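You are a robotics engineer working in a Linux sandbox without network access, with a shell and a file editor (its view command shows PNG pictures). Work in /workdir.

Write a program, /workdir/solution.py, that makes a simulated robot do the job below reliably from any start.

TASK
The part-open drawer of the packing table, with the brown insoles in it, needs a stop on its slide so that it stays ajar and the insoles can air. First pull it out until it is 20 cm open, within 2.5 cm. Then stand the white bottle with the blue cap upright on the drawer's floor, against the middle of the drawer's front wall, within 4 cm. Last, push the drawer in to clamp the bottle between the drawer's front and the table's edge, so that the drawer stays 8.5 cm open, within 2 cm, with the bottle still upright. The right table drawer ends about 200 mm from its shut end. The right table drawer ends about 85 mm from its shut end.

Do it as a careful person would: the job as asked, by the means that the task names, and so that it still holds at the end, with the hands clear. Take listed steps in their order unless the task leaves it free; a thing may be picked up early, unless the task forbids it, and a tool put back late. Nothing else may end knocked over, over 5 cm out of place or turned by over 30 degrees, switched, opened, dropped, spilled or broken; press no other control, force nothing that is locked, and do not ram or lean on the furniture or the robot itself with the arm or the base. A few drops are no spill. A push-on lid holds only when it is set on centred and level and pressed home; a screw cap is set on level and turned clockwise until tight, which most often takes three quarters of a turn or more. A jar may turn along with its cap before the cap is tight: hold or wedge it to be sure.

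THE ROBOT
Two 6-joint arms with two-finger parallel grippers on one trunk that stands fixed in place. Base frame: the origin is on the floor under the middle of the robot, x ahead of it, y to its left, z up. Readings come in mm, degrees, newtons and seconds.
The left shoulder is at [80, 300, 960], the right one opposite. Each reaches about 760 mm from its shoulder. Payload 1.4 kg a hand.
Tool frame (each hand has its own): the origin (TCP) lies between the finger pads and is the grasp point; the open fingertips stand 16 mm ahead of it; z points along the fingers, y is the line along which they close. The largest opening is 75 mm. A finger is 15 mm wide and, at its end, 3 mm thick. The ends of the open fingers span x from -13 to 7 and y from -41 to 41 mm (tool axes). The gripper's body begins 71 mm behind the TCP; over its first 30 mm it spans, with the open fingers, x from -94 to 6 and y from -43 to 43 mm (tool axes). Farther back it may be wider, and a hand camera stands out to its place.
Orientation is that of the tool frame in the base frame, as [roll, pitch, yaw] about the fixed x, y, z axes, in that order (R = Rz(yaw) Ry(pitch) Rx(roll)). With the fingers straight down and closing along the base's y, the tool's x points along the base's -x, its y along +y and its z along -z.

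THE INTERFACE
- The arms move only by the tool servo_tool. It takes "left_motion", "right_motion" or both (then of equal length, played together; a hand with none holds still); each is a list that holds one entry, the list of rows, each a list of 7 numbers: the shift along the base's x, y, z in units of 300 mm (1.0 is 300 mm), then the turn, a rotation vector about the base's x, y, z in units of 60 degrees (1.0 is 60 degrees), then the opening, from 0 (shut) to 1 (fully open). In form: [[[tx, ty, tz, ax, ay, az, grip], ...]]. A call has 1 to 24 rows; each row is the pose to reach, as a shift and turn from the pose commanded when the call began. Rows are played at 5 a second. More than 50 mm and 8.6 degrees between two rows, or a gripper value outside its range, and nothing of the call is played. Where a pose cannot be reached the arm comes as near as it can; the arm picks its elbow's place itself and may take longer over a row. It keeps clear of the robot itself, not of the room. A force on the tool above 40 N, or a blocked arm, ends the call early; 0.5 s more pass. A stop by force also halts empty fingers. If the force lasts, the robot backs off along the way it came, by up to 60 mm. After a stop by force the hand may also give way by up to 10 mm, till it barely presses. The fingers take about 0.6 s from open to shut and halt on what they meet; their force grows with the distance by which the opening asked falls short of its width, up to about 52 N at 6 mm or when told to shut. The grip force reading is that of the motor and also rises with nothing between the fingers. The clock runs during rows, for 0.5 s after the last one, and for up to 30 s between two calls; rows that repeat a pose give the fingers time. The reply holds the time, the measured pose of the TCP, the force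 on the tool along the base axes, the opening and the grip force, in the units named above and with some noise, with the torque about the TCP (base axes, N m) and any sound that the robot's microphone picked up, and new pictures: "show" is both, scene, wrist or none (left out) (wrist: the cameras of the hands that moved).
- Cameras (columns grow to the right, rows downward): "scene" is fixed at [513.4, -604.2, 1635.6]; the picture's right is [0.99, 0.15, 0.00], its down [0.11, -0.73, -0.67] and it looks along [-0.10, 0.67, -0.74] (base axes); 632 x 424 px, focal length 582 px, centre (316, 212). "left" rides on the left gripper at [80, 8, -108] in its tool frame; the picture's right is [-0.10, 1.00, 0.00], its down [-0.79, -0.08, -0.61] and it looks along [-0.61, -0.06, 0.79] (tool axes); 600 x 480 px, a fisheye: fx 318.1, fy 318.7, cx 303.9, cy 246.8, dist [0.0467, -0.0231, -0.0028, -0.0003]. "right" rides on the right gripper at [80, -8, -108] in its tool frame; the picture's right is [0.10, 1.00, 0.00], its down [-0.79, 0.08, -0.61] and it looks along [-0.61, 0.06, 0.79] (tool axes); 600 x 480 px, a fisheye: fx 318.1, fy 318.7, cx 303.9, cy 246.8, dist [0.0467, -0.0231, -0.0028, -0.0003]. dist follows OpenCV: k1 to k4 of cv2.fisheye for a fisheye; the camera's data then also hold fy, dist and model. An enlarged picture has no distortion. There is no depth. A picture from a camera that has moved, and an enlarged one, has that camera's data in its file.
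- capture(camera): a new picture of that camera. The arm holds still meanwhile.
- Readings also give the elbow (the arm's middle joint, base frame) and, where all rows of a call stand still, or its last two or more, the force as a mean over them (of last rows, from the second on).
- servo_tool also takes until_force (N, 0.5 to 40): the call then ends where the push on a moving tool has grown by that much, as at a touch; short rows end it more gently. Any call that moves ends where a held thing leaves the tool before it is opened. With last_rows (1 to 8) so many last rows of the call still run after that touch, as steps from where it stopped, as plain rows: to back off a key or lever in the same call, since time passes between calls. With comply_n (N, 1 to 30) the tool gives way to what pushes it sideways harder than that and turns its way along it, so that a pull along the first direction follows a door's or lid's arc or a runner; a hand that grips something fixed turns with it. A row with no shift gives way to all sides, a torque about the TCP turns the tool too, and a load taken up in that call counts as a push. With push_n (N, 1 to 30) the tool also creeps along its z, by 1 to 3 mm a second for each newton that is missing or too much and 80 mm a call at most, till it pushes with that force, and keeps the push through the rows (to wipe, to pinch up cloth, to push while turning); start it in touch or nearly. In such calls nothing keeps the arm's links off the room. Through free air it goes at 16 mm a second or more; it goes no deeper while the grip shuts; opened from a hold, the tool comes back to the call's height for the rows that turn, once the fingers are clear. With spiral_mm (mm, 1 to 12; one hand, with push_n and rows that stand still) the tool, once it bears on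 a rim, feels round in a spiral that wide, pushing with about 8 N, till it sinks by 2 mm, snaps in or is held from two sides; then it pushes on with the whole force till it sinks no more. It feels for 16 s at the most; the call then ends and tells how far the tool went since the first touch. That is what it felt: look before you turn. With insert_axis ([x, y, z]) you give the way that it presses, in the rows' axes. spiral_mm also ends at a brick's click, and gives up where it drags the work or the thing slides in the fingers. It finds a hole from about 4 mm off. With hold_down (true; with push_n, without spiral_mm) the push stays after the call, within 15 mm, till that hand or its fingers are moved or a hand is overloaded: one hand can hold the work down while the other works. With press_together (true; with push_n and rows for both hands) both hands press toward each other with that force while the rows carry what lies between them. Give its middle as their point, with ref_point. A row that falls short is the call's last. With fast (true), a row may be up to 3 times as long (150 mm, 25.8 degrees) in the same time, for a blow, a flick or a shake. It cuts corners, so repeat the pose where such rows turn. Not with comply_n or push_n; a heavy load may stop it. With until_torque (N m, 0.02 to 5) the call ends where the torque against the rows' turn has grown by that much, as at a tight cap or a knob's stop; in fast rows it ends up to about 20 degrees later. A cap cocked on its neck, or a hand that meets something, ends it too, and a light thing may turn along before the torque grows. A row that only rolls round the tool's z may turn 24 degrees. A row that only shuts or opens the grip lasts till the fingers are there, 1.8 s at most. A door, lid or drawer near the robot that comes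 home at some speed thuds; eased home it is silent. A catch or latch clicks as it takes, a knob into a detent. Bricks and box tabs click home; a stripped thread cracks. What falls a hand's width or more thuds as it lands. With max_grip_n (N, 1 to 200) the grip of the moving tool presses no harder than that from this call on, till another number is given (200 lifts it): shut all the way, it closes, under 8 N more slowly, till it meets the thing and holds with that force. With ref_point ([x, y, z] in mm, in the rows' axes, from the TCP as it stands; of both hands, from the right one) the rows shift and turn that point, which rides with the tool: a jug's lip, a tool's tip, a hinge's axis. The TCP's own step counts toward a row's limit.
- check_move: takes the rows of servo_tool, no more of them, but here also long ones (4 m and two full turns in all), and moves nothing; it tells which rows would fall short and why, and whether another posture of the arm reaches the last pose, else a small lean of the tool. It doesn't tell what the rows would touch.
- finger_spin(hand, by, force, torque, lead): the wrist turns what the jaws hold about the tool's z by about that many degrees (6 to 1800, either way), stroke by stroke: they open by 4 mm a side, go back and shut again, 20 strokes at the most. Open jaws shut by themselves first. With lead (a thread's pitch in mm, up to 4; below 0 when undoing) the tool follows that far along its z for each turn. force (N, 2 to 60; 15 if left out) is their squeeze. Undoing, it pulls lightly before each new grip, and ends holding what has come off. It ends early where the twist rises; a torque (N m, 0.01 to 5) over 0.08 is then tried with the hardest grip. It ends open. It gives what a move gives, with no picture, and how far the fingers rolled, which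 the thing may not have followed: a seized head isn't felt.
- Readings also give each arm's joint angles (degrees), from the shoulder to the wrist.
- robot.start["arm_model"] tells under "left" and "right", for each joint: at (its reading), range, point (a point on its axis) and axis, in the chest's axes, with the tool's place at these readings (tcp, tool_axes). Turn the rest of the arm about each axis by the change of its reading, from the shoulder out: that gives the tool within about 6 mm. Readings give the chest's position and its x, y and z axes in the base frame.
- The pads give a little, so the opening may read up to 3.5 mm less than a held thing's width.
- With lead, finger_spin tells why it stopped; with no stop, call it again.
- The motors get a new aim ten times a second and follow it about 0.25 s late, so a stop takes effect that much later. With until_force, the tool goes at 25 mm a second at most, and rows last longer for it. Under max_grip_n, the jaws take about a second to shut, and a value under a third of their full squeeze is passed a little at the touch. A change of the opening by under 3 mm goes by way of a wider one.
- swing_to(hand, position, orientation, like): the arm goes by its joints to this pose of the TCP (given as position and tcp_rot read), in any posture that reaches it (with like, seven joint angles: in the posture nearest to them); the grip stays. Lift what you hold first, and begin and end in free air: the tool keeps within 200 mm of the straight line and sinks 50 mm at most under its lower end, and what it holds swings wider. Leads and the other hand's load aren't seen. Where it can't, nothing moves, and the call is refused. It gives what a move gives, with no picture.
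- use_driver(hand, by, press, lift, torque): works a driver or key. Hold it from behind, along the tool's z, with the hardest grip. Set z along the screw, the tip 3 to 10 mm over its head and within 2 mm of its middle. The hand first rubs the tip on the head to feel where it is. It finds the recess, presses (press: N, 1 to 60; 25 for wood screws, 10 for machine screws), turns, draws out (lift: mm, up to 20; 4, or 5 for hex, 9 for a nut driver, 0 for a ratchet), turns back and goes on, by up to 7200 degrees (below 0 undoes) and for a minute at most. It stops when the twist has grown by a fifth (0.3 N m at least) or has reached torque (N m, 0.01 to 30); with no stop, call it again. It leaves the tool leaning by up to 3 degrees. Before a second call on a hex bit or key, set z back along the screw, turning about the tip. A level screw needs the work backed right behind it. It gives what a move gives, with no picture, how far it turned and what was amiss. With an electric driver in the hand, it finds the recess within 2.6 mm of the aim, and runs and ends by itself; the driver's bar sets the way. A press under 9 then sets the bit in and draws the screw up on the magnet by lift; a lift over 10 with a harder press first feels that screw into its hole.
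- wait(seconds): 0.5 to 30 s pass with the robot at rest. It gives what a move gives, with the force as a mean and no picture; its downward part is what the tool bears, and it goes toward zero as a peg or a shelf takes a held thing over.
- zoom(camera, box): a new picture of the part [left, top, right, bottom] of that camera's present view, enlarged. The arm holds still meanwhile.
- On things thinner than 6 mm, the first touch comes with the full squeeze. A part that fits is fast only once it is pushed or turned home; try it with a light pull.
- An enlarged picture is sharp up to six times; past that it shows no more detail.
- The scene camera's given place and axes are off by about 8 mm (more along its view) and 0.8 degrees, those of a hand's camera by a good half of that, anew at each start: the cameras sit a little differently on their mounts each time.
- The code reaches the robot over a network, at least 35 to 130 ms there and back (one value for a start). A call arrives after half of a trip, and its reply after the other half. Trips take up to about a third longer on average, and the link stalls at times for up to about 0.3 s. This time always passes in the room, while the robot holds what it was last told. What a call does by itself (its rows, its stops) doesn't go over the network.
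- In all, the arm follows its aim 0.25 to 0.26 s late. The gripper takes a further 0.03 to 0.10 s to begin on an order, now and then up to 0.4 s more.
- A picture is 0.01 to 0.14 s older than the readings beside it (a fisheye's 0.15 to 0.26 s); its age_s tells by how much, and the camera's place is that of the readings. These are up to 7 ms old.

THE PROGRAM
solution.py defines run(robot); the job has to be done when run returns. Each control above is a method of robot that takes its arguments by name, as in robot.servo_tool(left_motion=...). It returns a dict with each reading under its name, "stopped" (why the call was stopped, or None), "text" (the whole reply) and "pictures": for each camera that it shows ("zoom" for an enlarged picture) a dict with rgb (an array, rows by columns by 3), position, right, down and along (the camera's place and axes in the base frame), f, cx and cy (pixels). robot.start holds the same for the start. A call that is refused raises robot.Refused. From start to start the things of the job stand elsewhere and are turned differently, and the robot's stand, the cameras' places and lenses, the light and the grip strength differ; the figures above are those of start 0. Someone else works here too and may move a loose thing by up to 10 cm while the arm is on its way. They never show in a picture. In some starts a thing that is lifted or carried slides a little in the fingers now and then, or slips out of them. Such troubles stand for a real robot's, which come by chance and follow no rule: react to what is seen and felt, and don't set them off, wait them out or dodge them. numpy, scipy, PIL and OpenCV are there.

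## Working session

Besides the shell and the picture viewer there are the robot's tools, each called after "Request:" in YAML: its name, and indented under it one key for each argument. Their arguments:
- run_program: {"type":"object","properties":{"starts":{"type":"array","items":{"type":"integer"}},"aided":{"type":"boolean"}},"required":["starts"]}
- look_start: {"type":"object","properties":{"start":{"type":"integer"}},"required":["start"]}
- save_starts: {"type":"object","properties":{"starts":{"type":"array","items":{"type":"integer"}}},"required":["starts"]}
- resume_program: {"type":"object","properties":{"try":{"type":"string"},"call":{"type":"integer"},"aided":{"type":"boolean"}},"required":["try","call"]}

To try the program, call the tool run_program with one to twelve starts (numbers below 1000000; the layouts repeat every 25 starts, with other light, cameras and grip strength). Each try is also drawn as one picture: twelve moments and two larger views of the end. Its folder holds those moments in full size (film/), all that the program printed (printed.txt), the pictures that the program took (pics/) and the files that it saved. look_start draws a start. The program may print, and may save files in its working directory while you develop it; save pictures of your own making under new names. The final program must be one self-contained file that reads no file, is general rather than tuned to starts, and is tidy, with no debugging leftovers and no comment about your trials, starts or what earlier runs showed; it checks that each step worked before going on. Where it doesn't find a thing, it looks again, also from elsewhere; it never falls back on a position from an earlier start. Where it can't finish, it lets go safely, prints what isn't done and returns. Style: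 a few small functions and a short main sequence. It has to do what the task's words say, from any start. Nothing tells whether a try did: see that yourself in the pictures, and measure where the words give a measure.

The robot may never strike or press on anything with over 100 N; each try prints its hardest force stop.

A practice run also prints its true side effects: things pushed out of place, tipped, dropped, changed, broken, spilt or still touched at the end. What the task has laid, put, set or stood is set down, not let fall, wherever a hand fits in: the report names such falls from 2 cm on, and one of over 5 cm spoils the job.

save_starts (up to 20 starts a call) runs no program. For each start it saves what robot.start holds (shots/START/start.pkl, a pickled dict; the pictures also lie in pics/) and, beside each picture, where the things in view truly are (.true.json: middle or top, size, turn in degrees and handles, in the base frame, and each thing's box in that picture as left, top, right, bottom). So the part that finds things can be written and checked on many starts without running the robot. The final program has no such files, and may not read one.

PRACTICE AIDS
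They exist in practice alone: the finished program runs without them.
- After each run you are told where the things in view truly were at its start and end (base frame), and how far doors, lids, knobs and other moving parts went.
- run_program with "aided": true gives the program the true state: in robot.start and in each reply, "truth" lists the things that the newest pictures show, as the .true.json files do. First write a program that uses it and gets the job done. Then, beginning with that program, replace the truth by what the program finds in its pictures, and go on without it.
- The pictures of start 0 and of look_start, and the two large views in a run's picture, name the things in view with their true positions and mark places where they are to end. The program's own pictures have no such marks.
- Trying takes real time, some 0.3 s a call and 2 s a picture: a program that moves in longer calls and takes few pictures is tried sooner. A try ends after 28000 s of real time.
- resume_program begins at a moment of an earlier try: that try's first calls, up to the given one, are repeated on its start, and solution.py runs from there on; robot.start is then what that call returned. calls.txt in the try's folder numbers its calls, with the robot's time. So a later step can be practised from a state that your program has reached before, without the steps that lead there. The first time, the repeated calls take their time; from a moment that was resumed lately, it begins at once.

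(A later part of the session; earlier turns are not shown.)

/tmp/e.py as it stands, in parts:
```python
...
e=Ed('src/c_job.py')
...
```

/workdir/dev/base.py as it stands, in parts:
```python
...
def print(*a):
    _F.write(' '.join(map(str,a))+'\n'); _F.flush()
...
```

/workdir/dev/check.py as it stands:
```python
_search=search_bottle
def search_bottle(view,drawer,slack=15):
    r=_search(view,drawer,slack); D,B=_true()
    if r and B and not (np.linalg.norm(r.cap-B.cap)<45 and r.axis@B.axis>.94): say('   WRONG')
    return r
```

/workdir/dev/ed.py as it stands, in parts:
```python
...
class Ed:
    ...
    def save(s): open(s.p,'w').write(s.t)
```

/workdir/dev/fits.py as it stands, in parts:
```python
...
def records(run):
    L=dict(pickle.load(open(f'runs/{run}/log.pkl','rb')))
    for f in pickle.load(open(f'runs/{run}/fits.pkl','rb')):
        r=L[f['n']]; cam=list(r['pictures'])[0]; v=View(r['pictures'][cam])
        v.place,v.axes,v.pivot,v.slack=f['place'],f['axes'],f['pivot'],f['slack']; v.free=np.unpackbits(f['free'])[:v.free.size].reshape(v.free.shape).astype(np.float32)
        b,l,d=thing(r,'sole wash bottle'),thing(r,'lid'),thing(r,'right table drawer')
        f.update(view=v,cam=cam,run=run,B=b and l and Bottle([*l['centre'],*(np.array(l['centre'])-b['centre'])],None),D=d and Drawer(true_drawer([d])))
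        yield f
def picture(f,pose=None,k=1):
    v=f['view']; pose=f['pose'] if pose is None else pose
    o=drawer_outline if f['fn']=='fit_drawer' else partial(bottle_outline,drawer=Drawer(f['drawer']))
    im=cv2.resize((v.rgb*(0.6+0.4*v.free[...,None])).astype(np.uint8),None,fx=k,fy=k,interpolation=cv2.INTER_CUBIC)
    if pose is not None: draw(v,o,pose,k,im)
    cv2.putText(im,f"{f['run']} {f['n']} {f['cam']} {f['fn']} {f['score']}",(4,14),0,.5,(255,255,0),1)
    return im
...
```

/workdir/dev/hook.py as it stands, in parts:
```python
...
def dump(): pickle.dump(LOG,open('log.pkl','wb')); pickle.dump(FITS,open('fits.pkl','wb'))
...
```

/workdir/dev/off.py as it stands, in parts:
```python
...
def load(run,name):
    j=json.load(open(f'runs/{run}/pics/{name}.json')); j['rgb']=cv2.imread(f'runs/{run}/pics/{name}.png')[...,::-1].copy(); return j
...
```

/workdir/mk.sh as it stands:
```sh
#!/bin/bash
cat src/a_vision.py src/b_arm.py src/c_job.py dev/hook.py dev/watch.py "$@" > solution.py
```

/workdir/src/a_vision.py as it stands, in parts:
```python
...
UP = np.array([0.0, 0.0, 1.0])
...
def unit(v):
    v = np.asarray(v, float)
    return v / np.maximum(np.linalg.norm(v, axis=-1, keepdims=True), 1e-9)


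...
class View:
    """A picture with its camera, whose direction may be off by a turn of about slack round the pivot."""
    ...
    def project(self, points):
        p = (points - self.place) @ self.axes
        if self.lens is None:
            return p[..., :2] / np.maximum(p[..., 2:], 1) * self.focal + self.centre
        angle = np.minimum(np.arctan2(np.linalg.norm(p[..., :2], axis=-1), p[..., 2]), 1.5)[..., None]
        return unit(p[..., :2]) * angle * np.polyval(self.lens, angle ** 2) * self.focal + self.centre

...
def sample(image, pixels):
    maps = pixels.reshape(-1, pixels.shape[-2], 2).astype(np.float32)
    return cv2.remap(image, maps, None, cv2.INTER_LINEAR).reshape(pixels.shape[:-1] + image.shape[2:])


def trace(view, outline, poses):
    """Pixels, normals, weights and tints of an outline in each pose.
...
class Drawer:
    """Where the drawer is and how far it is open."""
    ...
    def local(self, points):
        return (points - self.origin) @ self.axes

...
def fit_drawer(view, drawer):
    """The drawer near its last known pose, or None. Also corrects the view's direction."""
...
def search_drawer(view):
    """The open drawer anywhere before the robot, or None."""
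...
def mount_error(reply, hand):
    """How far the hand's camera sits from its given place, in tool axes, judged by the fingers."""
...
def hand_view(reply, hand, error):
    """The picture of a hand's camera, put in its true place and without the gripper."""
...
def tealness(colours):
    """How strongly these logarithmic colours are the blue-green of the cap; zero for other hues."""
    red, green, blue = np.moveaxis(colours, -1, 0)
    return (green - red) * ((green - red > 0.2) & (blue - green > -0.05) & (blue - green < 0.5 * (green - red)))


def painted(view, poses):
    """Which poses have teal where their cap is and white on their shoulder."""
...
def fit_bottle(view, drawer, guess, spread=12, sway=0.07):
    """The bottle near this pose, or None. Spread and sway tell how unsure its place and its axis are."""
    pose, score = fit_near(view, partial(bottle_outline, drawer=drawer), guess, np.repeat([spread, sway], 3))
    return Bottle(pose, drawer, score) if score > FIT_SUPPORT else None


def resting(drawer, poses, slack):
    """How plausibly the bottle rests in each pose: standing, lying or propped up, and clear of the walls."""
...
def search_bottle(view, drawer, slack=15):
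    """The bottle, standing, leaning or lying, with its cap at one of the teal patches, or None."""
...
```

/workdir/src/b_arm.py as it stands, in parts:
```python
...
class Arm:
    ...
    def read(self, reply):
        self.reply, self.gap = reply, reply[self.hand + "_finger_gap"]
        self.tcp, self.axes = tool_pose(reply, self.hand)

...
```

```bash
cd /workdir && cat > dev/slips.py <<'E'
import re,glob,numpy as np
for p in sorted(glob.glob('runs/*/trace.txt')):
    L=open(p).read().split('\n'); run=p.split('/')[1]; prev={}; step=''; drop=any('DROP' in l for l in L)
    for i,l in enumerate(L):
        if l.startswith('>>'): step=l.split()[1]
        m=re.match(r'(\d+) ([LR]) t ([\d.]+) (\d+) d \[(.*?)\] \[.*?\] -> \[(.*?)\].* gap ([\d.]+) ([\d.]+) ?(.*)',l)
        if not m: continue
        h=m[2]; g=float(m[7]); f=float(m[8])
        if h in prev and 27<prev[h][0]<34 and prev[h][1]>1.5 and g<22:
            nxt=next((x for x in L[i:] if 'capture' in x and 'B[' in x),'')
            was=[x for x in L[:i] if 'capture' in x and 'B[' in x]
            print(run,'D' if drop else ' ',m[1],h,step,'rows',m[4],'d',np.array(m[5].replace(',',' ').split(),float).round(),'at',m[6],'F0',prev[h][1],'gap',g,re.sub(r'stopped in | \(.*','',m[9]),'|',re.search(r'B\[.*?tilt \d+',was[0])[0][:20] if was else '','->',nxt and re.search(r'B\[.*?tilt \d+',nxt)[0])
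        prev[h]=(g,f)
E
python dev/slips.py | sed 's/\.0\([],]\)/\1/g; s/  */ /g'; grep -h "left the tool" runs/032_start4202/trace.txt | cut -c150-
```

```text
016_start15 124 R carry_in rows 2 d [ 9. 10. 13.] at 446.7, 35.6, 910.4 F0 54.2 gap 0.0 | B[616, -17, 919. -> B[441, 50, 783] tilt 0
016_start15 189 L carry_in rows 3 d [ 8. -8. 24.] at 420.1, 18.9, 899.1 F0 54.3 gap 1.4 | B[616, -17, 919. -> 
017_start4 D 90 R swing_upright rows 5 d [ 0. 31. 8.] at 517.3, 1.1, 893.9 F0 4.8 gap 12.6 row 5 | B[661, -30, 919. -> B[513, -9, 783] tilt 0
017_start4 D 129 R carry_in rows 4 d [-21. 34. 10.] at 504.1, 33.8, 927.2 F0 59.2 gap 0.0 row 4 | B[661, -30, 919. -> B[504, 18, 783] tilt 0
017_start6 D 120 R carry_in rows 10 d [ 0. 0. 164.] at 484.8, -119, 875.0 F0 57.1 gap 0.0 row 10 | B[666, -31, 919. -> B[487, -57, 732] tilt 90
017_start6 D 159 R carry_in rows 10 d [ 0. 0. 162.] at 483.6, -126.9, 861.3 F0 55.2 gap 0.0 row 10 | B[666, -31, 919. -> B[474, -61, 732] tilt 90
020_start42 D 57 R swing_upright rows 5 d [ 3. 30. 19.] at 509, -94.8, 878.6 F0 5.3 gap 14.8 row 5 | B[660, -42, 919. -> B[529, -84, 783] tilt 0
020_start5 D 36 L plan_grasp rows 3 d [ 5. -2. 33.] at 692.7, 12.2, 1071.2 F0 52.0 gap 0.0 | B[694, 12, 919.0 -> B[694, 29, 919] tilt 0
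021_start6 D 34 R plan_grasp rows 3 d [ 1. 0. 32.] at 663.3, -35.9, 1035.0 F0 57.4 gap 0.0 | B[666, -31, 919. -> B[661, -34, 919] tilt 0
021_start6 D 59 R carry_in rows 11 d [-167. 68. 16.] at 549.6, 11.8, 1052.5 F0 57.2 gap 0.0 row 9 | B[666, -31, 919. -> B[615, -21, 919] tilt 0
024_start36 D 67 L raise_upright rows 5 d [0. 0. 0.] at 513.6, -12, 887.8 F0 4.4 gap 0.0 row 2 | B[645, -5, 919.0 -> B[517, -13, 783] tilt 0
024_start6 D 34 R plan_grasp rows 9 d [-129. 52. 21.] at 585.7, -3.8, 1061.8 F0 57.1 gap 0.0 row 7 | B[666, -31, 919. -> B[660, -38, 919] tilt 0
025_start48 51 L carry_in rows 14 d [-249. 52. 18.] at 554, 58.8, 1066.2 F0 52.9 gap 0.0 row 10 | B[699, 29, 919.0 -> B[530, 14, 732] tilt 90
027_start414 40 L carry_in rows 10 d [-168. 51. 19.] at 551.1, 61.5, 1054.1 F0 57.2 gap 0.0 row 8 | B[660, 27, 919.0 -> B[624, 52, 919] tilt 0
027_start516 37 R carry_in rows 10 d [-160. 48. 33.] at 547.5, 31, 1080.5 F0 54.0 gap 0.0 row 10 | B[708, -18, 919. -> B[582, 39, 783] tilt 0
028_start2 D 108 L carry_in rows 3 d [17. -9. 31.] at 494.5, 64.3, 889.4 F0 50.9 gap 10.1 | B[661, 36, 919.0 -> B[510, 69, 783] tilt 0
029_start2 36 L carry_in rows 10 d [-170. 39. 18.] at 555.2, 65.5, 1048.3 F0 51.4 gap 0.0 row 8 | B[661, 36, 919.0 -> B[626, 60, 919] tilt 0
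029_start21 41 R carry_in rows 11 d [-171. 75. 27.] at 538.1, -34.7, 1049.9 F0 51.2 gap 0.0 row 10 | B[656, -88, 919. -> B[492, -63, 770] tilt 55
029_start42 38 R carry_in rows 3 d [ 6. 3. 28.] at 665.1, -37.1, 1026.9 F0 60.1 gap 0.0 | B[660, -42, 919. -> B[652, -41, 919] tilt 0
032_start4202 36 L carry_in rows 10 d [-174. 36. 16.] at 502.9, 73.9, 1052.2 F0 50.7 gap 0.0 row 10 | B[661, 36, 919.0 -> B[478, 62, 773] tilt 50
ow 10 (left hand): the held thing left the tool; the commanded pose is now the measured one
```

View /workdir/runs/031_start4202/film.png

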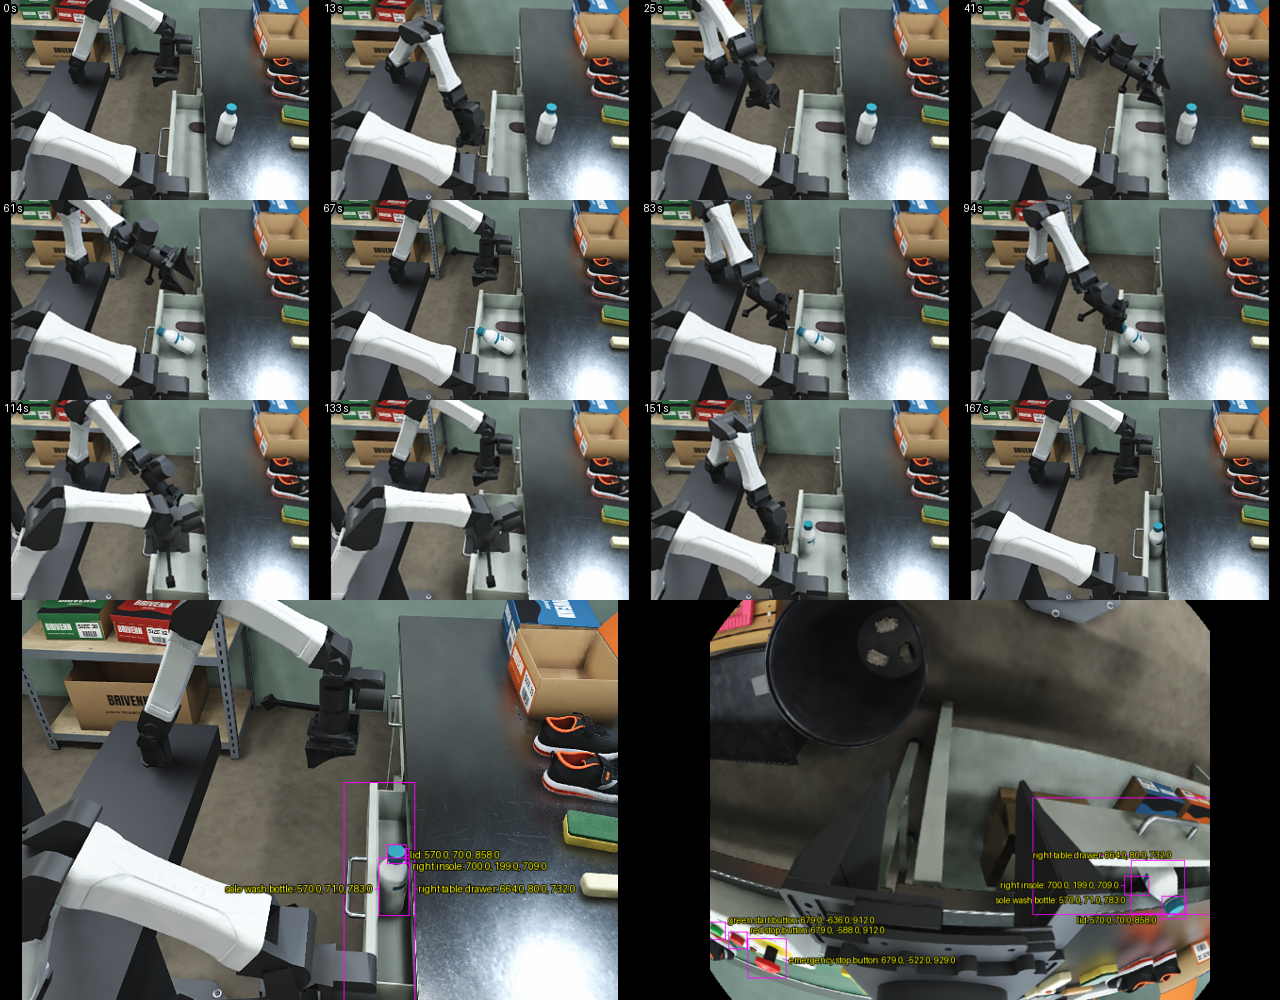

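```bash
cd /workdir && cat > dev/t20.py <<'E'
import sys; sys.path[:0]=['src','dev']
from fits import *
exec(open('src/a_vision.py').read())
F=[f for f in records('032_start2000') if f['fn']=='search_bottle']
f=F[1]; v=f['view']; print(f['n'],f['score'],f['pose'])
B=f['B']; D=Drawer(f['drawer'])
teal=tealness(v.colour)*v.free
px=v.project(B.cap); print('cap px',px, v.rgb[int(px[1]),int(px[0])])
b=fit_bottle(v,D,np.r_[B.cap,UP]); print(b and (b.cap-B.cap,b.score,b.tilt))
if b:
    pose=np.r_[b.cap,b.axis][None]; axis=unit(pose[:,None,3:]); facing=unit(np.cross(np.cross(axis,v.place-pose[:,None,:3]),axis))
    spots=pose[:,None,:3]+axis*[[0],[5],[-32],[-48]]+facing*[[14],[8],[22],[28]]
    c=sample(v.colour,v.project(spots)); print((np.exp(c)-20).round(), painted(v,pose), resting(D,pose,30)); print(np.ptp(c,axis=-1).round(2).tolist(),tealness(c).round(2).tolist())
save([picture(f),np.dstack([np.uint8(np.clip(teal*400,0,255))]*3)],2)
E
python dev/t20.py
```

```text
23 0.14 [752.6 634.1 879.    0.5   0.9   0. ]
cap px [294.4 147.8] [164 143 120]
(array([  0.7,  -2.6, -20. ]), np.float64(0.409535177838346), np.float64(2.471992083613862))
[[[ 38.  91.  90.]
  [ 38.  93.  91.]
  [245. 214. 192.]
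  [218. 190. 166.]]] [False] [0.8]
[[0.6600000262260437, 0.6600000262260437, 0.2199999988079071, 0.25]] [[0.6600000262260437, 0.6600000262260437, -0.0, -0.0]]
```

View /workdir/pics/a.png

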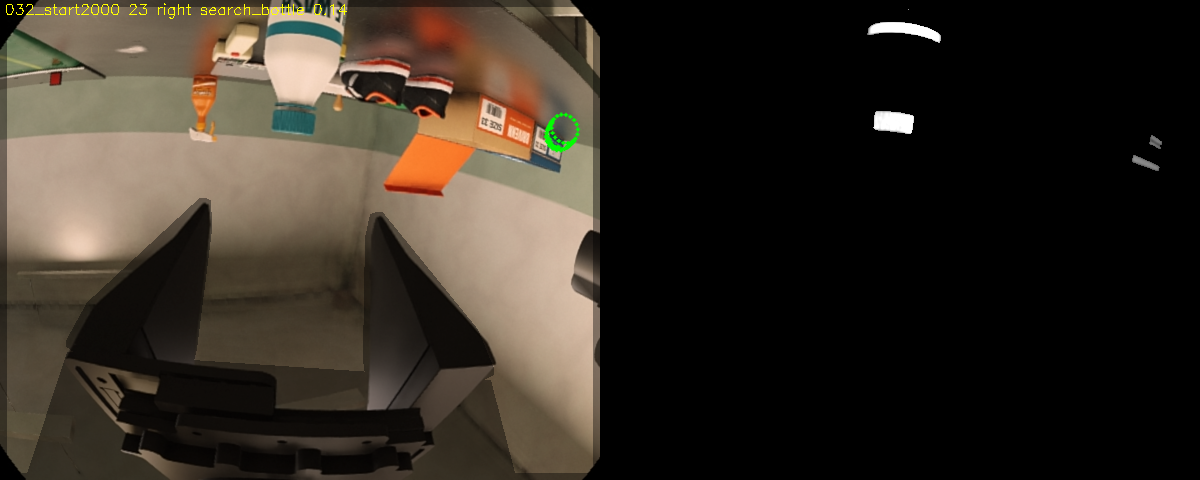

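Request:
save_starts:
  starts: [20000,20001,20002,20003,20004,20005,20006,20007,20008,20009,20010,20011,20012,20013,20014,20015,20016,20017,20018,20019]

```text
shots/20000: start.pkl, pics/000_scene.true.json, pics/000_right.true.json, pics/000_left.true.json
shots/20001: start.pkl, pics/000_scene.true.json, pics/000_right.true.json, pics/000_left.true.json
shots/20002: start.pkl, pics/000_scene.true.json, pics/000_right.true.json, pics/000_left.true.json
shots/20003: start.pkl, pics/000_scene.true.json, pics/000_right.true.json, pics/000_left.true.json
shots/20004: start.pkl, pics/000_scene.true.json, pics/000_right.true.json, pics/000_left.true.json
shots/20005: start.pkl, pics/000_scene.true.json, pics/000_right.true.json, pics/000_left.true.json
shots/20006: start.pkl, pics/000_scene.true.json, pics/000_right.true.json, pics/000_left.true.json
shots/20007: start.pkl, pics/000_scene.true.json, pics/000_right.true.json, pics/000_left.true.json
shots/20008: start.pkl, pics/000_scene.true.json, pics/000_right.true.json, pics/000_left.true.json
shots/20009: start.pkl, pics/000_scene.true.json, pics/000_right.true.json, pics/000_left.true.json
shots/20010: start.pkl, pics/000_scene.true.json, pics/000_right.true.json, pics/000_left.true.json
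shots/20011: start.pkl, pics/000_scene.true.json, pics/000_right.true.json, pics/000_left.true.json
shots/20012: start.pkl, pics/000_scene.true.json, pics/000_right.true.json, pics/000_left.true.json
shots/20013: start.pkl, pics/000_scene.true.json, pics/000_right.true.json, pics/000_left.true.json
shots/20014: start.pkl, pics/000_scene.true.json, pics/000_right.true.json, pics/000_left.true.json
shots/20015: start.pkl, pics/000_scene.true.json, pics/000_right.true.json, pics/000_left.true.json
shots/20016: start.pkl, pics/000_scene.true.json, pics/000_right.true.json, pics/000_left.true.json
shots/20017: start.pkl, pics/000_scene.true.json, pics/000_right.true.json, pics/000_left.true.json
shots/20018: start.pkl, pics/000_scene.true.json, pics/000_right.true.json, pics/000_left.true.json
shots/20019: start.pkl, pics/000_scene.true.json, pics/000_right.true.json, pics/000_left.true.json
```

```bash
cd /workdir && ls shots | wc -l; ls shots/20000 shots/20000/pics; nproc
```

```text
45
shots/20000:
pics
start.pkl

shots/20000/pics:
000_left.json
000_left.png
000_left.true.json
000_right.json
000_right.png
000_right.true.json
000_scene.json
000_scene.png
000_scene.true.json
2
```

Request:
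save_starts:
  starts: [20020,20021,20022,20023,20024,20025,20026,20027,20028,20029,20030,20031,20032,20033,20034,20035,20036,20037,20038,20039]

```text
shots/20020: start.pkl, pics/000_scene.true.json, pics/000_right.true.json, pics/000_left.true.json
shots/20021: start.pkl, pics/000_scene.true.json, pics/000_right.true.json, pics/000_left.true.json
shots/20022: start.pkl, pics/000_scene.true.json, pics/000_right.true.json, pics/000_left.true.json
shots/20023: start.pkl, pics/000_scene.true.json, pics/000_right.true.json, pics/000_left.true.json
shots/20024: start.pkl, pics/000_scene.true.json, pics/000_right.true.json, pics/000_left.true.json
shots/20025: start.pkl, pics/000_scene.true.json, pics/000_right.true.json, pics/000_left.true.json
shots/20026: start.pkl, pics/000_scene.true.json, pics/000_right.true.json, pics/000_left.true.json
shots/20027: start.pkl, pics/000_scene.true.json, pics/000_right.true.json, pics/000_left.true.json
shots/20028: start.pkl, pics/000_scene.true.json, pics/000_right.true.json, pics/000_left.true.json
shots/20029: start.pkl, pics/000_scene.true.json, pics/000_right.true.json, pics/000_left.true.json
shots/20030: start.pkl, pics/000_scene.true.json, pics/000_right.true.json, pics/000_left.true.json
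shots/20031: start.pkl, pics/000_scene.true.json, pics/000_right.true.json, pics/000_left.true.json
shots/20032: start.pkl, pics/000_scene.true.json, pics/000_right.true.json, pics/000_left.true.json
shots/20033: start.pkl, pics/000_scene.true.json, pics/000_right.true.json, pics/000_left.true.json
shots/20034: start.pkl, pics/000_scene.true.json, pics/000_right.true.json, pics/000_left.true.json
shots/20035: start.pkl, pics/000_scene.true.json, pics/000_right.true.json, pics/000_left.true.json
shots/20036: start.pkl, pics/000_scene.true.json, pics/000_right.true.json, pics/000_left.true.json
shots/20037: start.pkl, pics/000_scene.true.json, pics/000_right.true.json, pics/000_left.true.json
shots/20038: start.pkl, pics/000_scene.true.json, pics/000_right.true.json, pics/000_left.true.json
shots/20039: start.pkl, pics/000_scene.true.json, pics/000_right.true.json, pics/000_left.true.json
```

Request:
save_starts:
  starts: [20040,20041,20042,20043,20044,20045,20046,20047,20048,20049,20050,20051,20052,20053,20054,20055,20056,20057,20058,20059]

```text
shots/20040: start.pkl, pics/000_scene.true.json, pics/000_right.true.json, pics/000_left.true.json
shots/20041: start.pkl, pics/000_scene.true.json, pics/000_right.true.json, pics/000_left.true.json
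shots/20042: start.pkl, pics/000_scene.true.json, pics/000_right.true.json, pics/000_left.true.json
shots/20043: start.pkl, pics/000_scene.true.json, pics/000_right.true.json, pics/000_left.true.json
shots/20044: start.pkl, pics/000_scene.true.json, pics/000_right.true.json, pics/000_left.true.json
shots/20045: start.pkl, pics/000_scene.true.json, pics/000_right.true.json, pics/000_left.true.json
shots/20046: start.pkl, pics/000_scene.true.json, pics/000_right.true.json, pics/000_left.true.json
shots/20047: start.pkl, pics/000_scene.true.json, pics/000_right.true.json, pics/000_left.true.json
shots/20048: start.pkl, pics/000_scene.true.json, pics/000_right.true.json, pics/000_left.true.json
shots/20049: start.pkl, pics/000_scene.true.json, pics/000_right.true.json, pics/000_left.true.json
shots/20050: start.pkl, pics/000_scene.true.json, pics/000_right.true.json, pics/000_left.true.json
shots/20051: start.pkl, pics/000_scene.true.json, pics/000_right.true.json, pics/000_left.true.json
shots/20052: start.pkl, pics/000_scene.true.json, pics/000_right.true.json, pics/000_left.true.json
shots/20053: start.pkl, pics/000_scene.true.json, pics/000_right.true.json, pics/000_left.true.json
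shots/20054: start.pkl, pics/000_scene.true.json, pics/000_right.true.json, pics/000_left.true.json
shots/20055: start.pkl, pics/000_scene.true.json, pics/000_right.true.json, pics/000_left.true.json
shots/20056: start.pkl, pics/000_scene.true.json, pics/000_right.true.json, pics/000_left.true.json
shots/20057: start.pkl, pics/000_scene.true.json, pics/000_right.true.json, pics/000_left.true.json
shots/20058: start.pkl, pics/000_scene.true.json, pics/000_right.true.json, pics/000_left.true.json
shots/20059: start.pkl, pics/000_scene.true.json, pics/000_right.true.json, pics/000_left.true.json
```

Request:
save_starts:
  starts: [20060,20061,20062,20063,20064,20065,20066,20067,20068,20069,20070,20071,20072,20073,20074,20075,20076,20077,20078,20079]

```text
shots/20060: start.pkl, pics/000_scene.true.json, pics/000_right.true.json, pics/000_left.true.json
shots/20061: start.pkl, pics/000_scene.true.json, pics/000_right.true.json, pics/000_left.true.json
shots/20062: start.pkl, pics/000_scene.true.json, pics/000_right.true.json, pics/000_left.true.json
shots/20063: start.pkl, pics/000_scene.true.json, pics/000_right.true.json, pics/000_left.true.json
shots/20064: start.pkl, pics/000_scene.true.json, pics/000_right.true.json, pics/000_left.true.json
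shots/20065: start.pkl, pics/000_scene.true.json, pics/000_right.true.json, pics/000_left.true.json
shots/20066: start.pkl, pics/000_scene.true.json, pics/000_right.true.json, pics/000_left.true.json
shots/20067: start.pkl, pics/000_scene.true.json, pics/000_right.true.json, pics/000_left.true.json
shots/20068: start.pkl, pics/000_scene.true.json, pics/000_right.true.json, pics/000_left.true.json
shots/20069: start.pkl, pics/000_scene.true.json, pics/000_right.true.json, pics/000_left.true.json
shots/20070: start.pkl, pics/000_scene.true.json, pics/000_right.true.json, pics/000_left.true.json
shots/20071: start.pkl, pics/000_scene.true.json, pics/000_right.true.json, pics/000_left.true.json
shots/20072: start.pkl, pics/000_scene.true.json, pics/000_right.true.json, pics/000_left.true.json
shots/20073: start.pkl, pics/000_scene.true.json, pics/000_right.true.json, pics/000_left.true.json
shots/20074: start.pkl, pics/000_scene.true.json, pics/000_right.true.json, pics/000_left.true.json
shots/20075: start.pkl, pics/000_scene.true.json, pics/000_right.true.json, pics/000_left.true.json
shots/20076: start.pkl, pics/000_scene.true.json, pics/000_right.true.json, pics/000_left.true.json
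shots/20077: start.pkl, pics/000_scene.true.json, pics/000_right.true.json, pics/000_left.true.json
shots/20078: start.pkl, pics/000_scene.true.json, pics/000_right.true.json, pics/000_left.true.json
shots/20079: start.pkl, pics/000_scene.true.json, pics/000_right.true.json, pics/000_left.true.json
```

Request:
save_starts:
  starts: [20080,20081,20082,20083,20084,20085,20086,20087,20088,20089,20090,20091,20092,20093,20094,20095,20096,20097,20098,2000]

```text
shots/20080: start.pkl, pics/000_scene.true.json, pics/000_right.true.json, pics/000_left.true.json
shots/20081: start.pkl, pics/000_scene.true.json, pics/000_right.true.json, pics/000_left.true.json
shots/20082: start.pkl, pics/000_scene.true.json, pics/000_right.true.json, pics/000_left.true.json
shots/20083: start.pkl, pics/000_scene.true.json, pics/000_right.true.json, pics/000_left.true.json
shots/20084: start.pkl, pics/000_scene.true.json, pics/000_right.true.json, pics/000_left.true.json
shots/20085: start.pkl, pics/000_scene.true.json, pics/000_right.true.json, pics/000_left.true.json
shots/20086: start.pkl, pics/000_scene.true.json, pics/000_right.true.json, pics/000_left.true.json
shots/20087: start.pkl, pics/000_scene.true.json, pics/000_right.true.json, pics/000_left.true.json
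shots/20088: start.pkl, pics/000_scene.true.json, pics/000_right.true.json, pics/000_left.true.json
shots/20089: start.pkl, pics/000_scene.true.json, pics/000_right.true.json, pics/000_left.true.json
shots/20090: start.pkl, pics/000_scene.true.json, pics/000_right.true.json, pics/000_left.true.json
shots/20091: start.pkl, pics/000_scene.true.json, pics/000_right.true.json, pics/000_left.true.json
shots/20092: start.pkl, pics/000_scene.true.json, pics/000_right.true.json, pics/000_left.true.json
shots/20093: start.pkl, pics/000_scene.true.json, pics/000_right.true.json, pics/000_left.true.json
shots/20094: start.pkl, pics/000_scene.true.json, pics/000_right.true.json, pics/000_left.true.json
shots/20095: start.pkl, pics/000_scene.true.json, pics/000_right.true.json, pics/000_left.true.json
shots/20096: start.pkl, pics/000_scene.true.json, pics/000_right.true.json, pics/000_left.true.json
shots/20097: start.pkl, pics/000_scene.true.json, pics/000_right.true.json, pics/000_left.true.json
shots/20098: start.pkl, pics/000_scene.true.json, pics/000_right.true.json, pics/000_left.true.json
shots/2000: start.pkl, pics/000_scene.true.json, pics/000_right.true.json, pics/000_left.true.json
```

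```bash
cd /workdir && cat > dev/startcheck.py <<'E'
# run the finding steps on saved starts, offline
import sys,json,pickle,glob,os,numpy as np,cv2
from multiprocessing import Pool
cv2.setNumThreads(1)
exec(''.join(open(f'/workdir/src/{f}.py').read() for f in('a_vision','b_arm','c_job')))
np.set_printoptions(precision=2,suppress=True,linewidth=200)
_bf=best_fit; SC=[0]
def best_fit(*a,**k):
    r=_bf(*a,**k); SC[0]=float(r[1]); return r
def one(s):
    S=pickle.load(open(f'shots/{s}/start.pkl','rb')); T=json.load(open(f'shots/{s}/pics/000_scene.true.json'))
    T=T if isinstance(T,list) else next(v for v in T.values() if isinstance(v,list))
    d=[t for t in T if t['name']=='right table drawer'][0]; cap=np.array([t for t in T if t['name']=='lid'][0]['centre'])
    true=np.array([d['handles'][0][0]+51,d['handles'][0][1],704,0,d['now']]); o=dict(s=s)
    v=View(S['pictures']['scene']); D=search_drawer(v); o['scene']=(SC[0],D and D.pose-true)
    D=D or Drawer(true); b=search_bottle(v,D); o['bottle']=(SC[0],b and D.local(b.cap)-Drawer(true).local(cap),b and b.tilt)
    for h in('right','left'):
        m=mount_error(S,h); o['m'+h]=(SC[0],m); v=hand_view(S,h,m); r=fit_drawer(v,D); o[h]=(SC[0],r and r.pose-true); D=r or D
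    return o
if __name__=='__main__':
    with Pool(2) as p: R=p.map(one,sorted(os.listdir('shots'),key=int))
    pickle.dump(R,open('dev/startcheck.pkl','wb'))
    for k in('scene','bottle','mright','mleft','right','left'):
        sc=np.array([o[k][0] for o in R]); e=np.array([o[k][1] for o in R if o[k][1] is not None])
        print(k,'score pct',np.percentile(sc,[0,2,10,50]),'missed',[o['s'] for o in R if o[k][1] is None],'mean',e.mean(0).round(1),'sd',e.std(0).round(1),'max',np.abs(e).max(0).round(1))
E
time OMP_NUM_THREADS=1 OPENBLAS_NUM_THREADS=1 python dev/startcheck.py
```

```text
scene score pct [0.33 0.36 0.37 0.41] missed [] mean [ 0.6  0.5 -1.7  0.1  0.4] sd [11.2  9.2  5.   0.5  1.5] max [26.8 30.6 14.5  1.9  4.1]
bottle score pct [0.31 0.33 0.39 0.45] missed [] mean [-0.5  0.8  1.4] sd [2.5 3.  1.9] max [ 8.6 15.4  7.1]
mright score pct [0.22 0.3  0.34 0.5 ] missed [] mean [ 0.9  0.6 -0.9] sd [3.8 3.1 4. ] max [ 9.6 12.2 11.6]
mleft score pct [0.46 0.47 0.49 0.54] missed [] mean [ 0.2  0.3 -1. ] sd [4.2 2.9 4.4] max [11.8  8.6 13. ]
right score pct [0.01 0.24 0.27 0.3 ] missed ['20037', '20073'] mean [-1.4  0.9 -1.7  0.1 -0.3] sd [5.1 4.7 3.4 0.5 2.3] max [13.4 16.4 11.1  1.8  8.2]
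left score pct [0.28 0.31 0.34 0.4 ] missed [] mean [-0.3 -0.5 -2.4  0.1 -0.7] sd [2.5 1.2 2.  0.5 1.9] max [11.4  7.1  6.7  1.8  6. ]
real	5m34.245s
user	10m2.693s
sys	0m40.920s
```

```bash
cd /workdir && cmp solution.py keep/clean3.py && echo "solution = clean3" && cat > dev/t21.py <<'E'
import pickle,os,numpy as np,cv2
np.set_printoptions(precision=2,suppress=True,linewidth=200)
R=pickle.load(open('dev/startcheck.pkl','rb'))
for o in sorted(R,key=lambda o:o['right'][0])[:5]: print(o['s'],'right',round(o['right'][0],2),'mount',round(o['mright'][0],2),o['mright'][1])
print([ (o['s'],round(o['mright'][0],2)) for o in sorted(R,key=lambda o:o['mright'][0])[:6]])
print([ (o['s'],round(o['bottle'][0],2),o['bottle'][1].round(),round(o['bottle'][2])) for o in sorted(R,key=lambda o:o['bottle'][0])[:6]])
C={}
for s in sorted(os.listdir('shots'),key=int):
    S=pickle.load(open(f'shots/{s}/start.pkl','rb'))
    for c,p in S['pictures'].items():
        l=np.log(p['rgb'].astype(np.float32)+20).reshape(-1,3); g=l.mean(1); m=(g>np.percentile(g,70))&(p['rgb'].reshape(-1,3).max(1)<250)
        C.setdefault(c,[]).append([int(s),np.median(l[m,0]-l[m,1]),np.median(l[m,2]-l[m,1]),np.exp(np.median(g))-20,np.exp(np.percentile(g,95))-20])
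for c,v in C.items():
    v=np.array(v); print(c,'r-g',np.percentile(v[:,1],[0,5,50,95,100]),'b-g',np.percentile(v[:,2],[0,5,50,95,100]),'median',np.percentile(v[:,3],[0,50,100]),'p95',np.percentile(v[:,4],[0,50,100]))
    w=v[np.argsort(v[:,1]-v[:,2])]; print('  coolest',w[:4,0].astype(int),'warmest',w[-6:,0].astype(int),'darkest',v[np.argsort(v[:,4])[:4],0].astype(int),'brightest',v[np.argsort(-v[:,3])[:4],0].astype(int), '2000:',v[v[:,0]==2000][0,1:])
ims=[cv2.resize(cv2.imread(f'shots/{s}/pics/000_right.png'),(420,336),interpolation=cv2.INTER_AREA) for s in(20037,20073,20001)]
cv2.imwrite('pics/a.png',np.hstack(ims))
E
python dev/t21.py
```

```text
solution = clean3
20037 right 0.01 mount 0.36 [-3.55  0.62  0.36]
20073 right 0.2 mount 0.22 [  0.71 -12.22  -3.18]
20039 right 0.23 mount 0.34 [-2.05 -1.71  2.7 ]
14 right 0.24 mount 0.32 [ 5.94  1.61 -4.65]
20064 right 0.24 mount 0.32 [ 3.49 -2.27  1.1 ]
[('20073', 0.22), ('7', 0.27), ('20078', 0.3), ('20082', 0.3), ('20035', 0.31), ('20064', 0.32)]
[('20087', 0.31, array([-1., -1.,  6.]), 0), ('20000', 0.33, array([ 0.,  0., -1.]), 0), ('20004', 0.33, array([-1.,  0.,  5.]), 1), ('1', 0.34, array([1., 1., 2.]), 1), ('20083', 0.35, array([-2., -0., -1.]), 1), ('21', 0.36, array([ 1., -2.,  1.]), 1)]
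scene r-g [-0.14 -0.09 -0.02  0.02  0.04] b-g [-0.15 -0.13 -0.07 -0.01  0.05] median [ 56.91  92.63 128.81] p95 [150.98 216.16 254.  ]
  coolest [20072    24 20066 20022] warmest [    6 20029 20079 20062 20037    19] darkest [20037 20098 20041 20057] brightest [20036    13 20032 20085] 2000: [  0.04  -0.08  83.45 242.8 ]
right r-g [nan nan nan nan nan] b-g [nan nan nan nan nan] median [ 34.63  49.66 252.99] p95 [109.61 144.26 255.  ]
  coolest [   24 20028 20001 20031] warmest [20026    11    19 20024  2000 20037] darkest [20095 20081     2 20005] brightest [20037 20032 20036    21] 2000: [  0.12  -0.21  55.73 148.39]
left r-g [-0.08 -0.05 -0.    0.05  0.08] b-g [-0.19 -0.17 -0.1  -0.05  0.  ] median [45.2  64.67 98.28] p95 [111.71 154.83 230.63]
  coolest [20087 20017    24 20036] warmest [   10 20029    19 20077 20024 20037] darkest [20000 20058 20023 20048] brightest [20097 20072 20085 20088] 2000: [  0.    -0.15  82.67 185.  ]
numpy/_core/fromnumeric.py:3860: RuntimeWarning: Mean of empty slice.
  return _methods._mean(a, axis=axis, dtype=dtype,
numpy/_core/_methods.py:144: RuntimeWarning: invalid value encountered in divide
  ret = ret.dtype.type(ret / rcount)
```

View /workdir/pics/a.png

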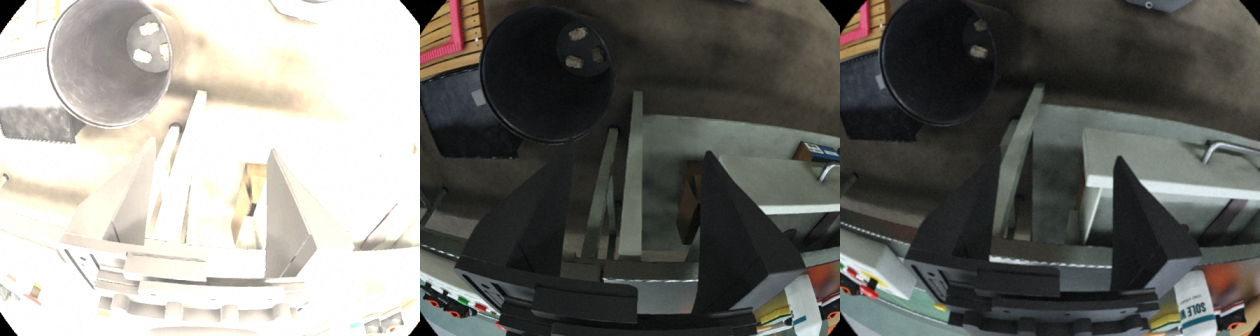

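```bash
cd /workdir && ./mk.sh dev/check.py && echo built
```

```text
built
```

Request:
run_program:
  starts: [20037,20073,20024,20026,20072,20095]
  aided: true

```text
start 20037: the program ran to its end; ended at 195 s after 114 calls; force stops 0; side effects: none; picture: runs/038_start20037/film.png
truly, at the start (base frame, mm): right table drawer middle [609.0, 30.0, 732.0], slid to 140.0 (shut 0.0, open 340.0); sole wash bottle middle [666.0, -41.0, 919.0], turned 175.0 degrees; right insole middle [645.0, 149.0, 709.0], turned -92.0 degrees; right insole middle [651.0, 151.0, 706.0], turned -89.0 degrees; emergency stop button middle [679.0, -572.0, 929.0], slid to 0.0 (shut 0.0, open 8.0); lid middle [666.0, -41.0, 993.0], turned 175.0 degrees; red stop button middle [679.0, -638.0, 912.0], slid to -0.0 (shut 0.0, open 4.0)
truly, at the end (base frame, mm): right table drawer middle [547.0, 30.0, 732.0], slid to 202.3 (shut 0.0, open 340.0); sole wash bottle middle [666.0, -41.0, 919.0], turned 175.0 degrees; inside of the right drawer top [621.0, 30.0, 704.0], turned -90.0 degrees; right insole middle [582.0, 149.0, 709.0], turned -92.0 degrees; right insole middle [589.0, 151.0, 706.0], turned -89.0 degrees; emergency stop button middle [679.0, -572.0, 929.0], slid to 0.0 (shut 0.0, open 8.0); lid middle [666.0, -41.0, 993.0], turned 175.0 degrees; left insole middle [690.0, -79.0, 706.0], turned -90.0 degrees; left insole middle [696.0, 39.0, 706.0], turned -90.0 degrees; red stop button middle [679.0, -638.0, 912.0], slid to -0.0 (shut 0.0, open 4.0)
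truly, parts that move: right table drawer slides from 0 (shut) to 340 (open) mm: 140 at the start, 140 to 202.3 on the way, 202.3 at the end; emergency stop button slides from 0 (shut) to 8 (open) mm: 0 at the start, 0 to 0 on the way, 0 at the end; red stop button slides from 0 (shut) to 4 (open) mm: -0 at the start, -0 to -0 on the way, -0 at the end
Not done: the drawer is not clamped on the upright bottle, as the bottle did not stay at the front wall

start 20073: the program ran to its end; ended at 225 s after 135 calls; force stops 0; side effects: none; picture: runs/038_start20073/film.png
truly, at the start (base frame, mm): right table drawer middle [659.0, 80.0, 732.0], slid to 140.0 (shut 0.0, open 340.0); sole wash bottle middle [699.0, 29.0, 919.0], turned 78.0 degrees; inside of the right drawer top [733.0, 80.0, 704.0], turned -90.0 degrees; right insole middle [695.0, 199.0, 709.0], turned -92.0 degrees; right insole middle [701.0, 201.0, 706.0], turned -89.0 degrees; emergency stop button middle [729.0, -522.0, 929.0], slid to 0.0 (shut 0.0, open 8.0); lid middle [699.0, 29.0, 993.0], turned 78.0 degrees; red stop button middle [729.0, -588.0, 912.0], slid to -0.0 (shut 0.0, open 4.0)
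truly, at the end (base frame, mm): right table drawer middle [715.0, 80.0, 732.0], slid to 83.9 (shut 0.0, open 340.0); sole wash bottle middle [621.0, 85.0, 783.0], turned 80.0 degrees; lid middle [621.0, 85.0, 858.0], turned 80.0 degrees; emergency stop button middle [729.0, -522.0, 929.0], slid to 0.0 (shut 0.0, open 8.0); right insole middle [751.0, 199.0, 709.0], turned -92.0 degrees; right insole middle [758.0, 201.0, 706.0], turned -89.0 degrees; red stop button middle [729.0, -588.0, 912.0], slid to -0.0 (shut 0.0, open 4.0)
truly, parts that move: right table drawer slides from 0 (shut) to 340 (open) mm: 140 at the start, 83.9 to 198.6 on the way, 83.9 at the end; emergency stop button slides from 0 (shut) to 8 (open) mm: 0 at the start, 0 to 0 on the way, 0 at the end; red stop button slides from 0 (shut) to 4 (open) mm: -0 at the start, -0 to -0 on the way, -0 at the end; detector power button slides from 0 (shut) to 3 (open) mm: -0 at the start, -0 to -0 on the way, -0 at the end; small right shoe strap turns from 0 (shut) to 47 (open) degrees: 22 at the start, 22 to 22 on the way, 22 at the end; small right shoe tongue turns from 0 (shut) to -55 (open) degrees: -50 at the start, -50 to -50 on the way, -50 at the end; small right shoe strap middle turns from 0 (shut) to 43 (open) degrees: 17.9 at the start, 17.9 to 17.9 on the way, 17.9 at the end; small right shoe strap root turns from 0 (shut) to 33 (open) degrees: 8 at the start, 8 to 8 on the way, 8 at the end

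start 20024: the program ran to its end; ended at 129 s after 74 calls; force stops 0; side effects: none; picture: runs/038_start20024/film.png
truly, at the start (base frame, mm): right table drawer middle [609.0, 30.0, 732.0], slid to 140.0 (shut 0.0, open 340.0); sole wash bottle middle [648.0, -42.0, 919.0], turned -20.0 degrees; right insole middle [645.0, 149.0, 709.0], turned -92.0 degrees; right insole middle [651.0, 151.0, 706.0], turned -89.0 degrees; lid middle [648.0, -42.0, 993.0], turned -20.0 degrees; emergency stop button middle [679.0, -572.0, 929.0], slid to 0.0 (shut 0.0, open 8.0); red stop button middle [679.0, -638.0, 912.0], slid to -0.0 (shut 0.0, open 4.0)
truly, at the end (base frame, mm): right table drawer middle [664.0, 30.0, 732.0], slid to 84.6 (shut 0.0, open 340.0); sole wash bottle middle [570.0, 34.0, 783.0], turned -5.0 degrees; lid middle [570.0, 35.0, 858.0], turned -5.0 degrees; right insole middle [700.0, 149.0, 709.0], turned -92.0 degrees; right insole middle [707.0, 151.0, 706.0], turned -89.0 degrees; emergency stop button middle [679.0, -572.0, 929.0], slid to 0.0 (shut 0.0, open 8.0); red stop button middle [679.0, -638.0, 912.0], slid to -0.0 (shut 0.0, open 4.0)
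truly, parts that move: right table drawer slides from 0 (shut) to 340 (open) mm: 140 at the start, 84.5 to 200 on the way, 84.6 at the end; emergency stop button slides from 0 (shut) to 8 (open) mm: 0 at the start, 0 to 0 on the way, 0 at the end; red stop button slides from 0 (shut) to 4 (open) mm: -0 at the start, -0 to -0 on the way, -0 at the end; detector power button slides from 0 (shut) to 3 (open) mm: -0 at the start, -0 to -0 on the way, -0 at the end; small right shoe strap turns from 0 (shut) to 47 (open) degrees: 22 at the start, 22 to 22 on the way, 22 at the end

start 20026: the program ran to its end; ended at 132 s after 80 calls; force stops 0; side effects: none; picture: runs/038_start20026/film.png
truly, at the start (base frame, mm): right table drawer middle [609.0, -20.0, 732.0], slid to 140.0 (shut 0.0, open 340.0); sole wash bottle middle [638.0, -59.0, 919.0], turned -13.0 degrees; inside of the right drawer top [683.0, -20.0, 704.0], turned -90.0 degrees; lid middle [638.0, -59.0, 993.0], turned -13.0 degrees; right insole middle [645.0, 99.0, 709.0], turned -92.0 degrees; right insole middle [651.0, 101.0, 706.0], turned -89.0 degrees; emergency stop button middle [679.0, -622.0, 929.0], slid to 0.0 (shut 0.0, open 8.0); left insole middle [752.0, -129.0, 706.0], turned -90.0 degrees
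truly, at the end (base frame, mm): right table drawer middle [664.0, -20.0, 732.0], slid to 84.7 (shut 0.0, open 340.0); sole wash bottle middle [570.0, -17.0, 783.0], turned -4.0 degrees; inside of the right drawer top [738.0, -20.0, 704.0], turned -90.0 degrees; lid middle [570.0, -17.0, 857.0], turned -4.0 degrees; right insole middle [700.0, 99.0, 709.0], turned -92.0 degrees; right insole middle [707.0, 101.0, 706.0], turned -89.0 degrees; emergency stop button middle [679.0, -622.0, 929.0], slid to 0.0 (shut 0.0, open 8.0)
truly, parts that move: right table drawer slides from 0 (shut) to 340 (open) mm: 140 at the start, 84.7 to 203.4 on the way, 84.7 at the end; emergency stop button slides from 0 (shut) to 8 (open) mm: 0 at the start, 0 to 0 on the way, 0 at the end; detector power button slides from 0 (shut) to 3 (open) mm: -0 at the start, -0 to -0 on the way, -0 at the end; small right shoe strap turns from 0 (shut) to 47 (open) degrees: 22 at the start, 22 to 22 on the way, 22 at the end; small right shoe strap root turns from 0 (shut) to 33 (open) degrees: 8 at the start, 8 to 8 on the way, 8 at the end

start 20072: the program ran to its end; ended at 124 s after 75 calls; force stops 0; side effects: none; picture: runs/038_start20072/film.png
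truly, at the start (base frame, mm): right table drawer middle [609.0, -20.0, 732.0], slid to 140.0 (shut 0.0, open 340.0); sole wash bottle middle [667.0, -52.0, 919.0], turned 109.0 degrees; right insole middle [645.0, 99.0, 709.0], turned -92.0 degrees; right insole middle [651.0, 101.0, 706.0], turned -89.0 degrees; lid middle [667.0, -52.0, 993.0], turned 109.0 degrees; emergency stop button middle [679.0, -622.0, 929.0], slid to 0.0 (shut 0.0, open 8.0); left insole middle [752.0, -129.0, 706.0], turned -90.0 degrees
truly, at the end (base frame, mm): right table drawer middle [664.0, -20.0, 732.0], slid to 84.7 (shut 0.0, open 340.0); sole wash bottle middle [570.0, -13.0, 783.0], turned 118.0 degrees; inside of the right drawer top [738.0, -20.0, 704.0], turned -90.0 degrees; lid middle [570.0, -13.0, 858.0], turned 118.0 degrees; right insole middle [700.0, 99.0, 709.0], turned -92.0 degrees; right insole middle [707.0, 101.0, 706.0], turned -89.0 degrees; emergency stop button middle [679.0, -622.0, 929.0], slid to 0.0 (shut 0.0, open 8.0)
truly, parts that move: right table drawer slides from 0 (shut) to 340 (open) mm: 140 at the start, 84.7 to 200.7 on the way, 84.7 at the end; emergency stop button slides from 0 (shut) to 8 (open) mm: 0 at the start, 0 to 0 on the way, 0 at the end; detector power button slides from 0 (shut) to 3 (open) mm: -0 at the start, -0 to -0 on the way, -0 at the end; small right shoe strap turns from 0 (shut) to 47 (open) degrees: 22 at the start, 22 to 22 on the way, 22 at the end; small right shoe strap middle turns from 0 (shut) to 43 (open) degrees: 17.9 at the start, 17.9 to 17.9 on the way, 17.9 at the end; small right shoe strap root turns from 0 (shut) to 33 (open) degrees: 8 at the start, 8 to 8 on the way, 8 at the end

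start 20095: the program ran to its end; ended at 123 s after 74 calls; force stops 0; side effects: none; picture: runs/038_start20095/film.png
truly, at the start (base frame, mm): right table drawer middle [609.0, 30.0, 732.0], slid to 140.0 (shut 0.0, open 340.0); sole wash bottle middle [648.0, -11.0, 919.0], turned 81.0 degrees; inside of the right drawer top [683.0, 30.0, 704.0], turned -90.0 degrees; right insole middle [645.0, 149.0, 709.0], turned -92.0 degrees; right insole middle [651.0, 151.0, 706.0], turned -89.0 degrees; emergency stop button middle [679.0, -572.0, 929.0], slid to 0.0 (shut 0.0, open 8.0); lid middle [648.0, -11.0, 993.0], turned 81.0 degrees; red stop button middle [679.0, -638.0, 912.0], slid to -0.0 (shut 0.0, open 4.0)
truly, at the end (base frame, mm): right table drawer middle [664.0, 30.0, 732.0], slid to 84.5 (shut 0.0, open 340.0); sole wash bottle middle [570.0, 31.0, 783.0], turned 95.0 degrees; lid middle [570.0, 31.0, 858.0], turned 95.0 degrees; right insole middle [700.0, 149.0, 709.0], turned -92.0 degrees; right insole middle [707.0, 151.0, 706.0], turned -89.0 degrees; emergency stop button middle [679.0, -572.0, 929.0], slid to 0.0 (shut 0.0, open 8.0); red stop button middle [679.0, -638.0, 912.0], slid to -0.0 (shut 0.0, open 4.0)
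truly, parts that move: right table drawer slides from 0 (shut) to 340 (open) mm: 140 at the start, 84.5 to 199.1 on the way, 84.5 at the end; emergency stop button slides from 0 (shut) to 8 (open) mm: 0 at the start, 0 to 0 on the way, 0 at the end; red stop button slides from 0 (shut) to 4 (open) mm: -0 at the start, -0 to -0 on the way, -0 at the end; detector power button slides from 0 (shut) to 3 (open) mm: -0 at the start, -0 to -0 on the way, -0 at the end; small right shoe strap turns from 0 (shut) to 47 (open) degrees: 22 at the start, 22 to 22 on the way, 22 at the end
```

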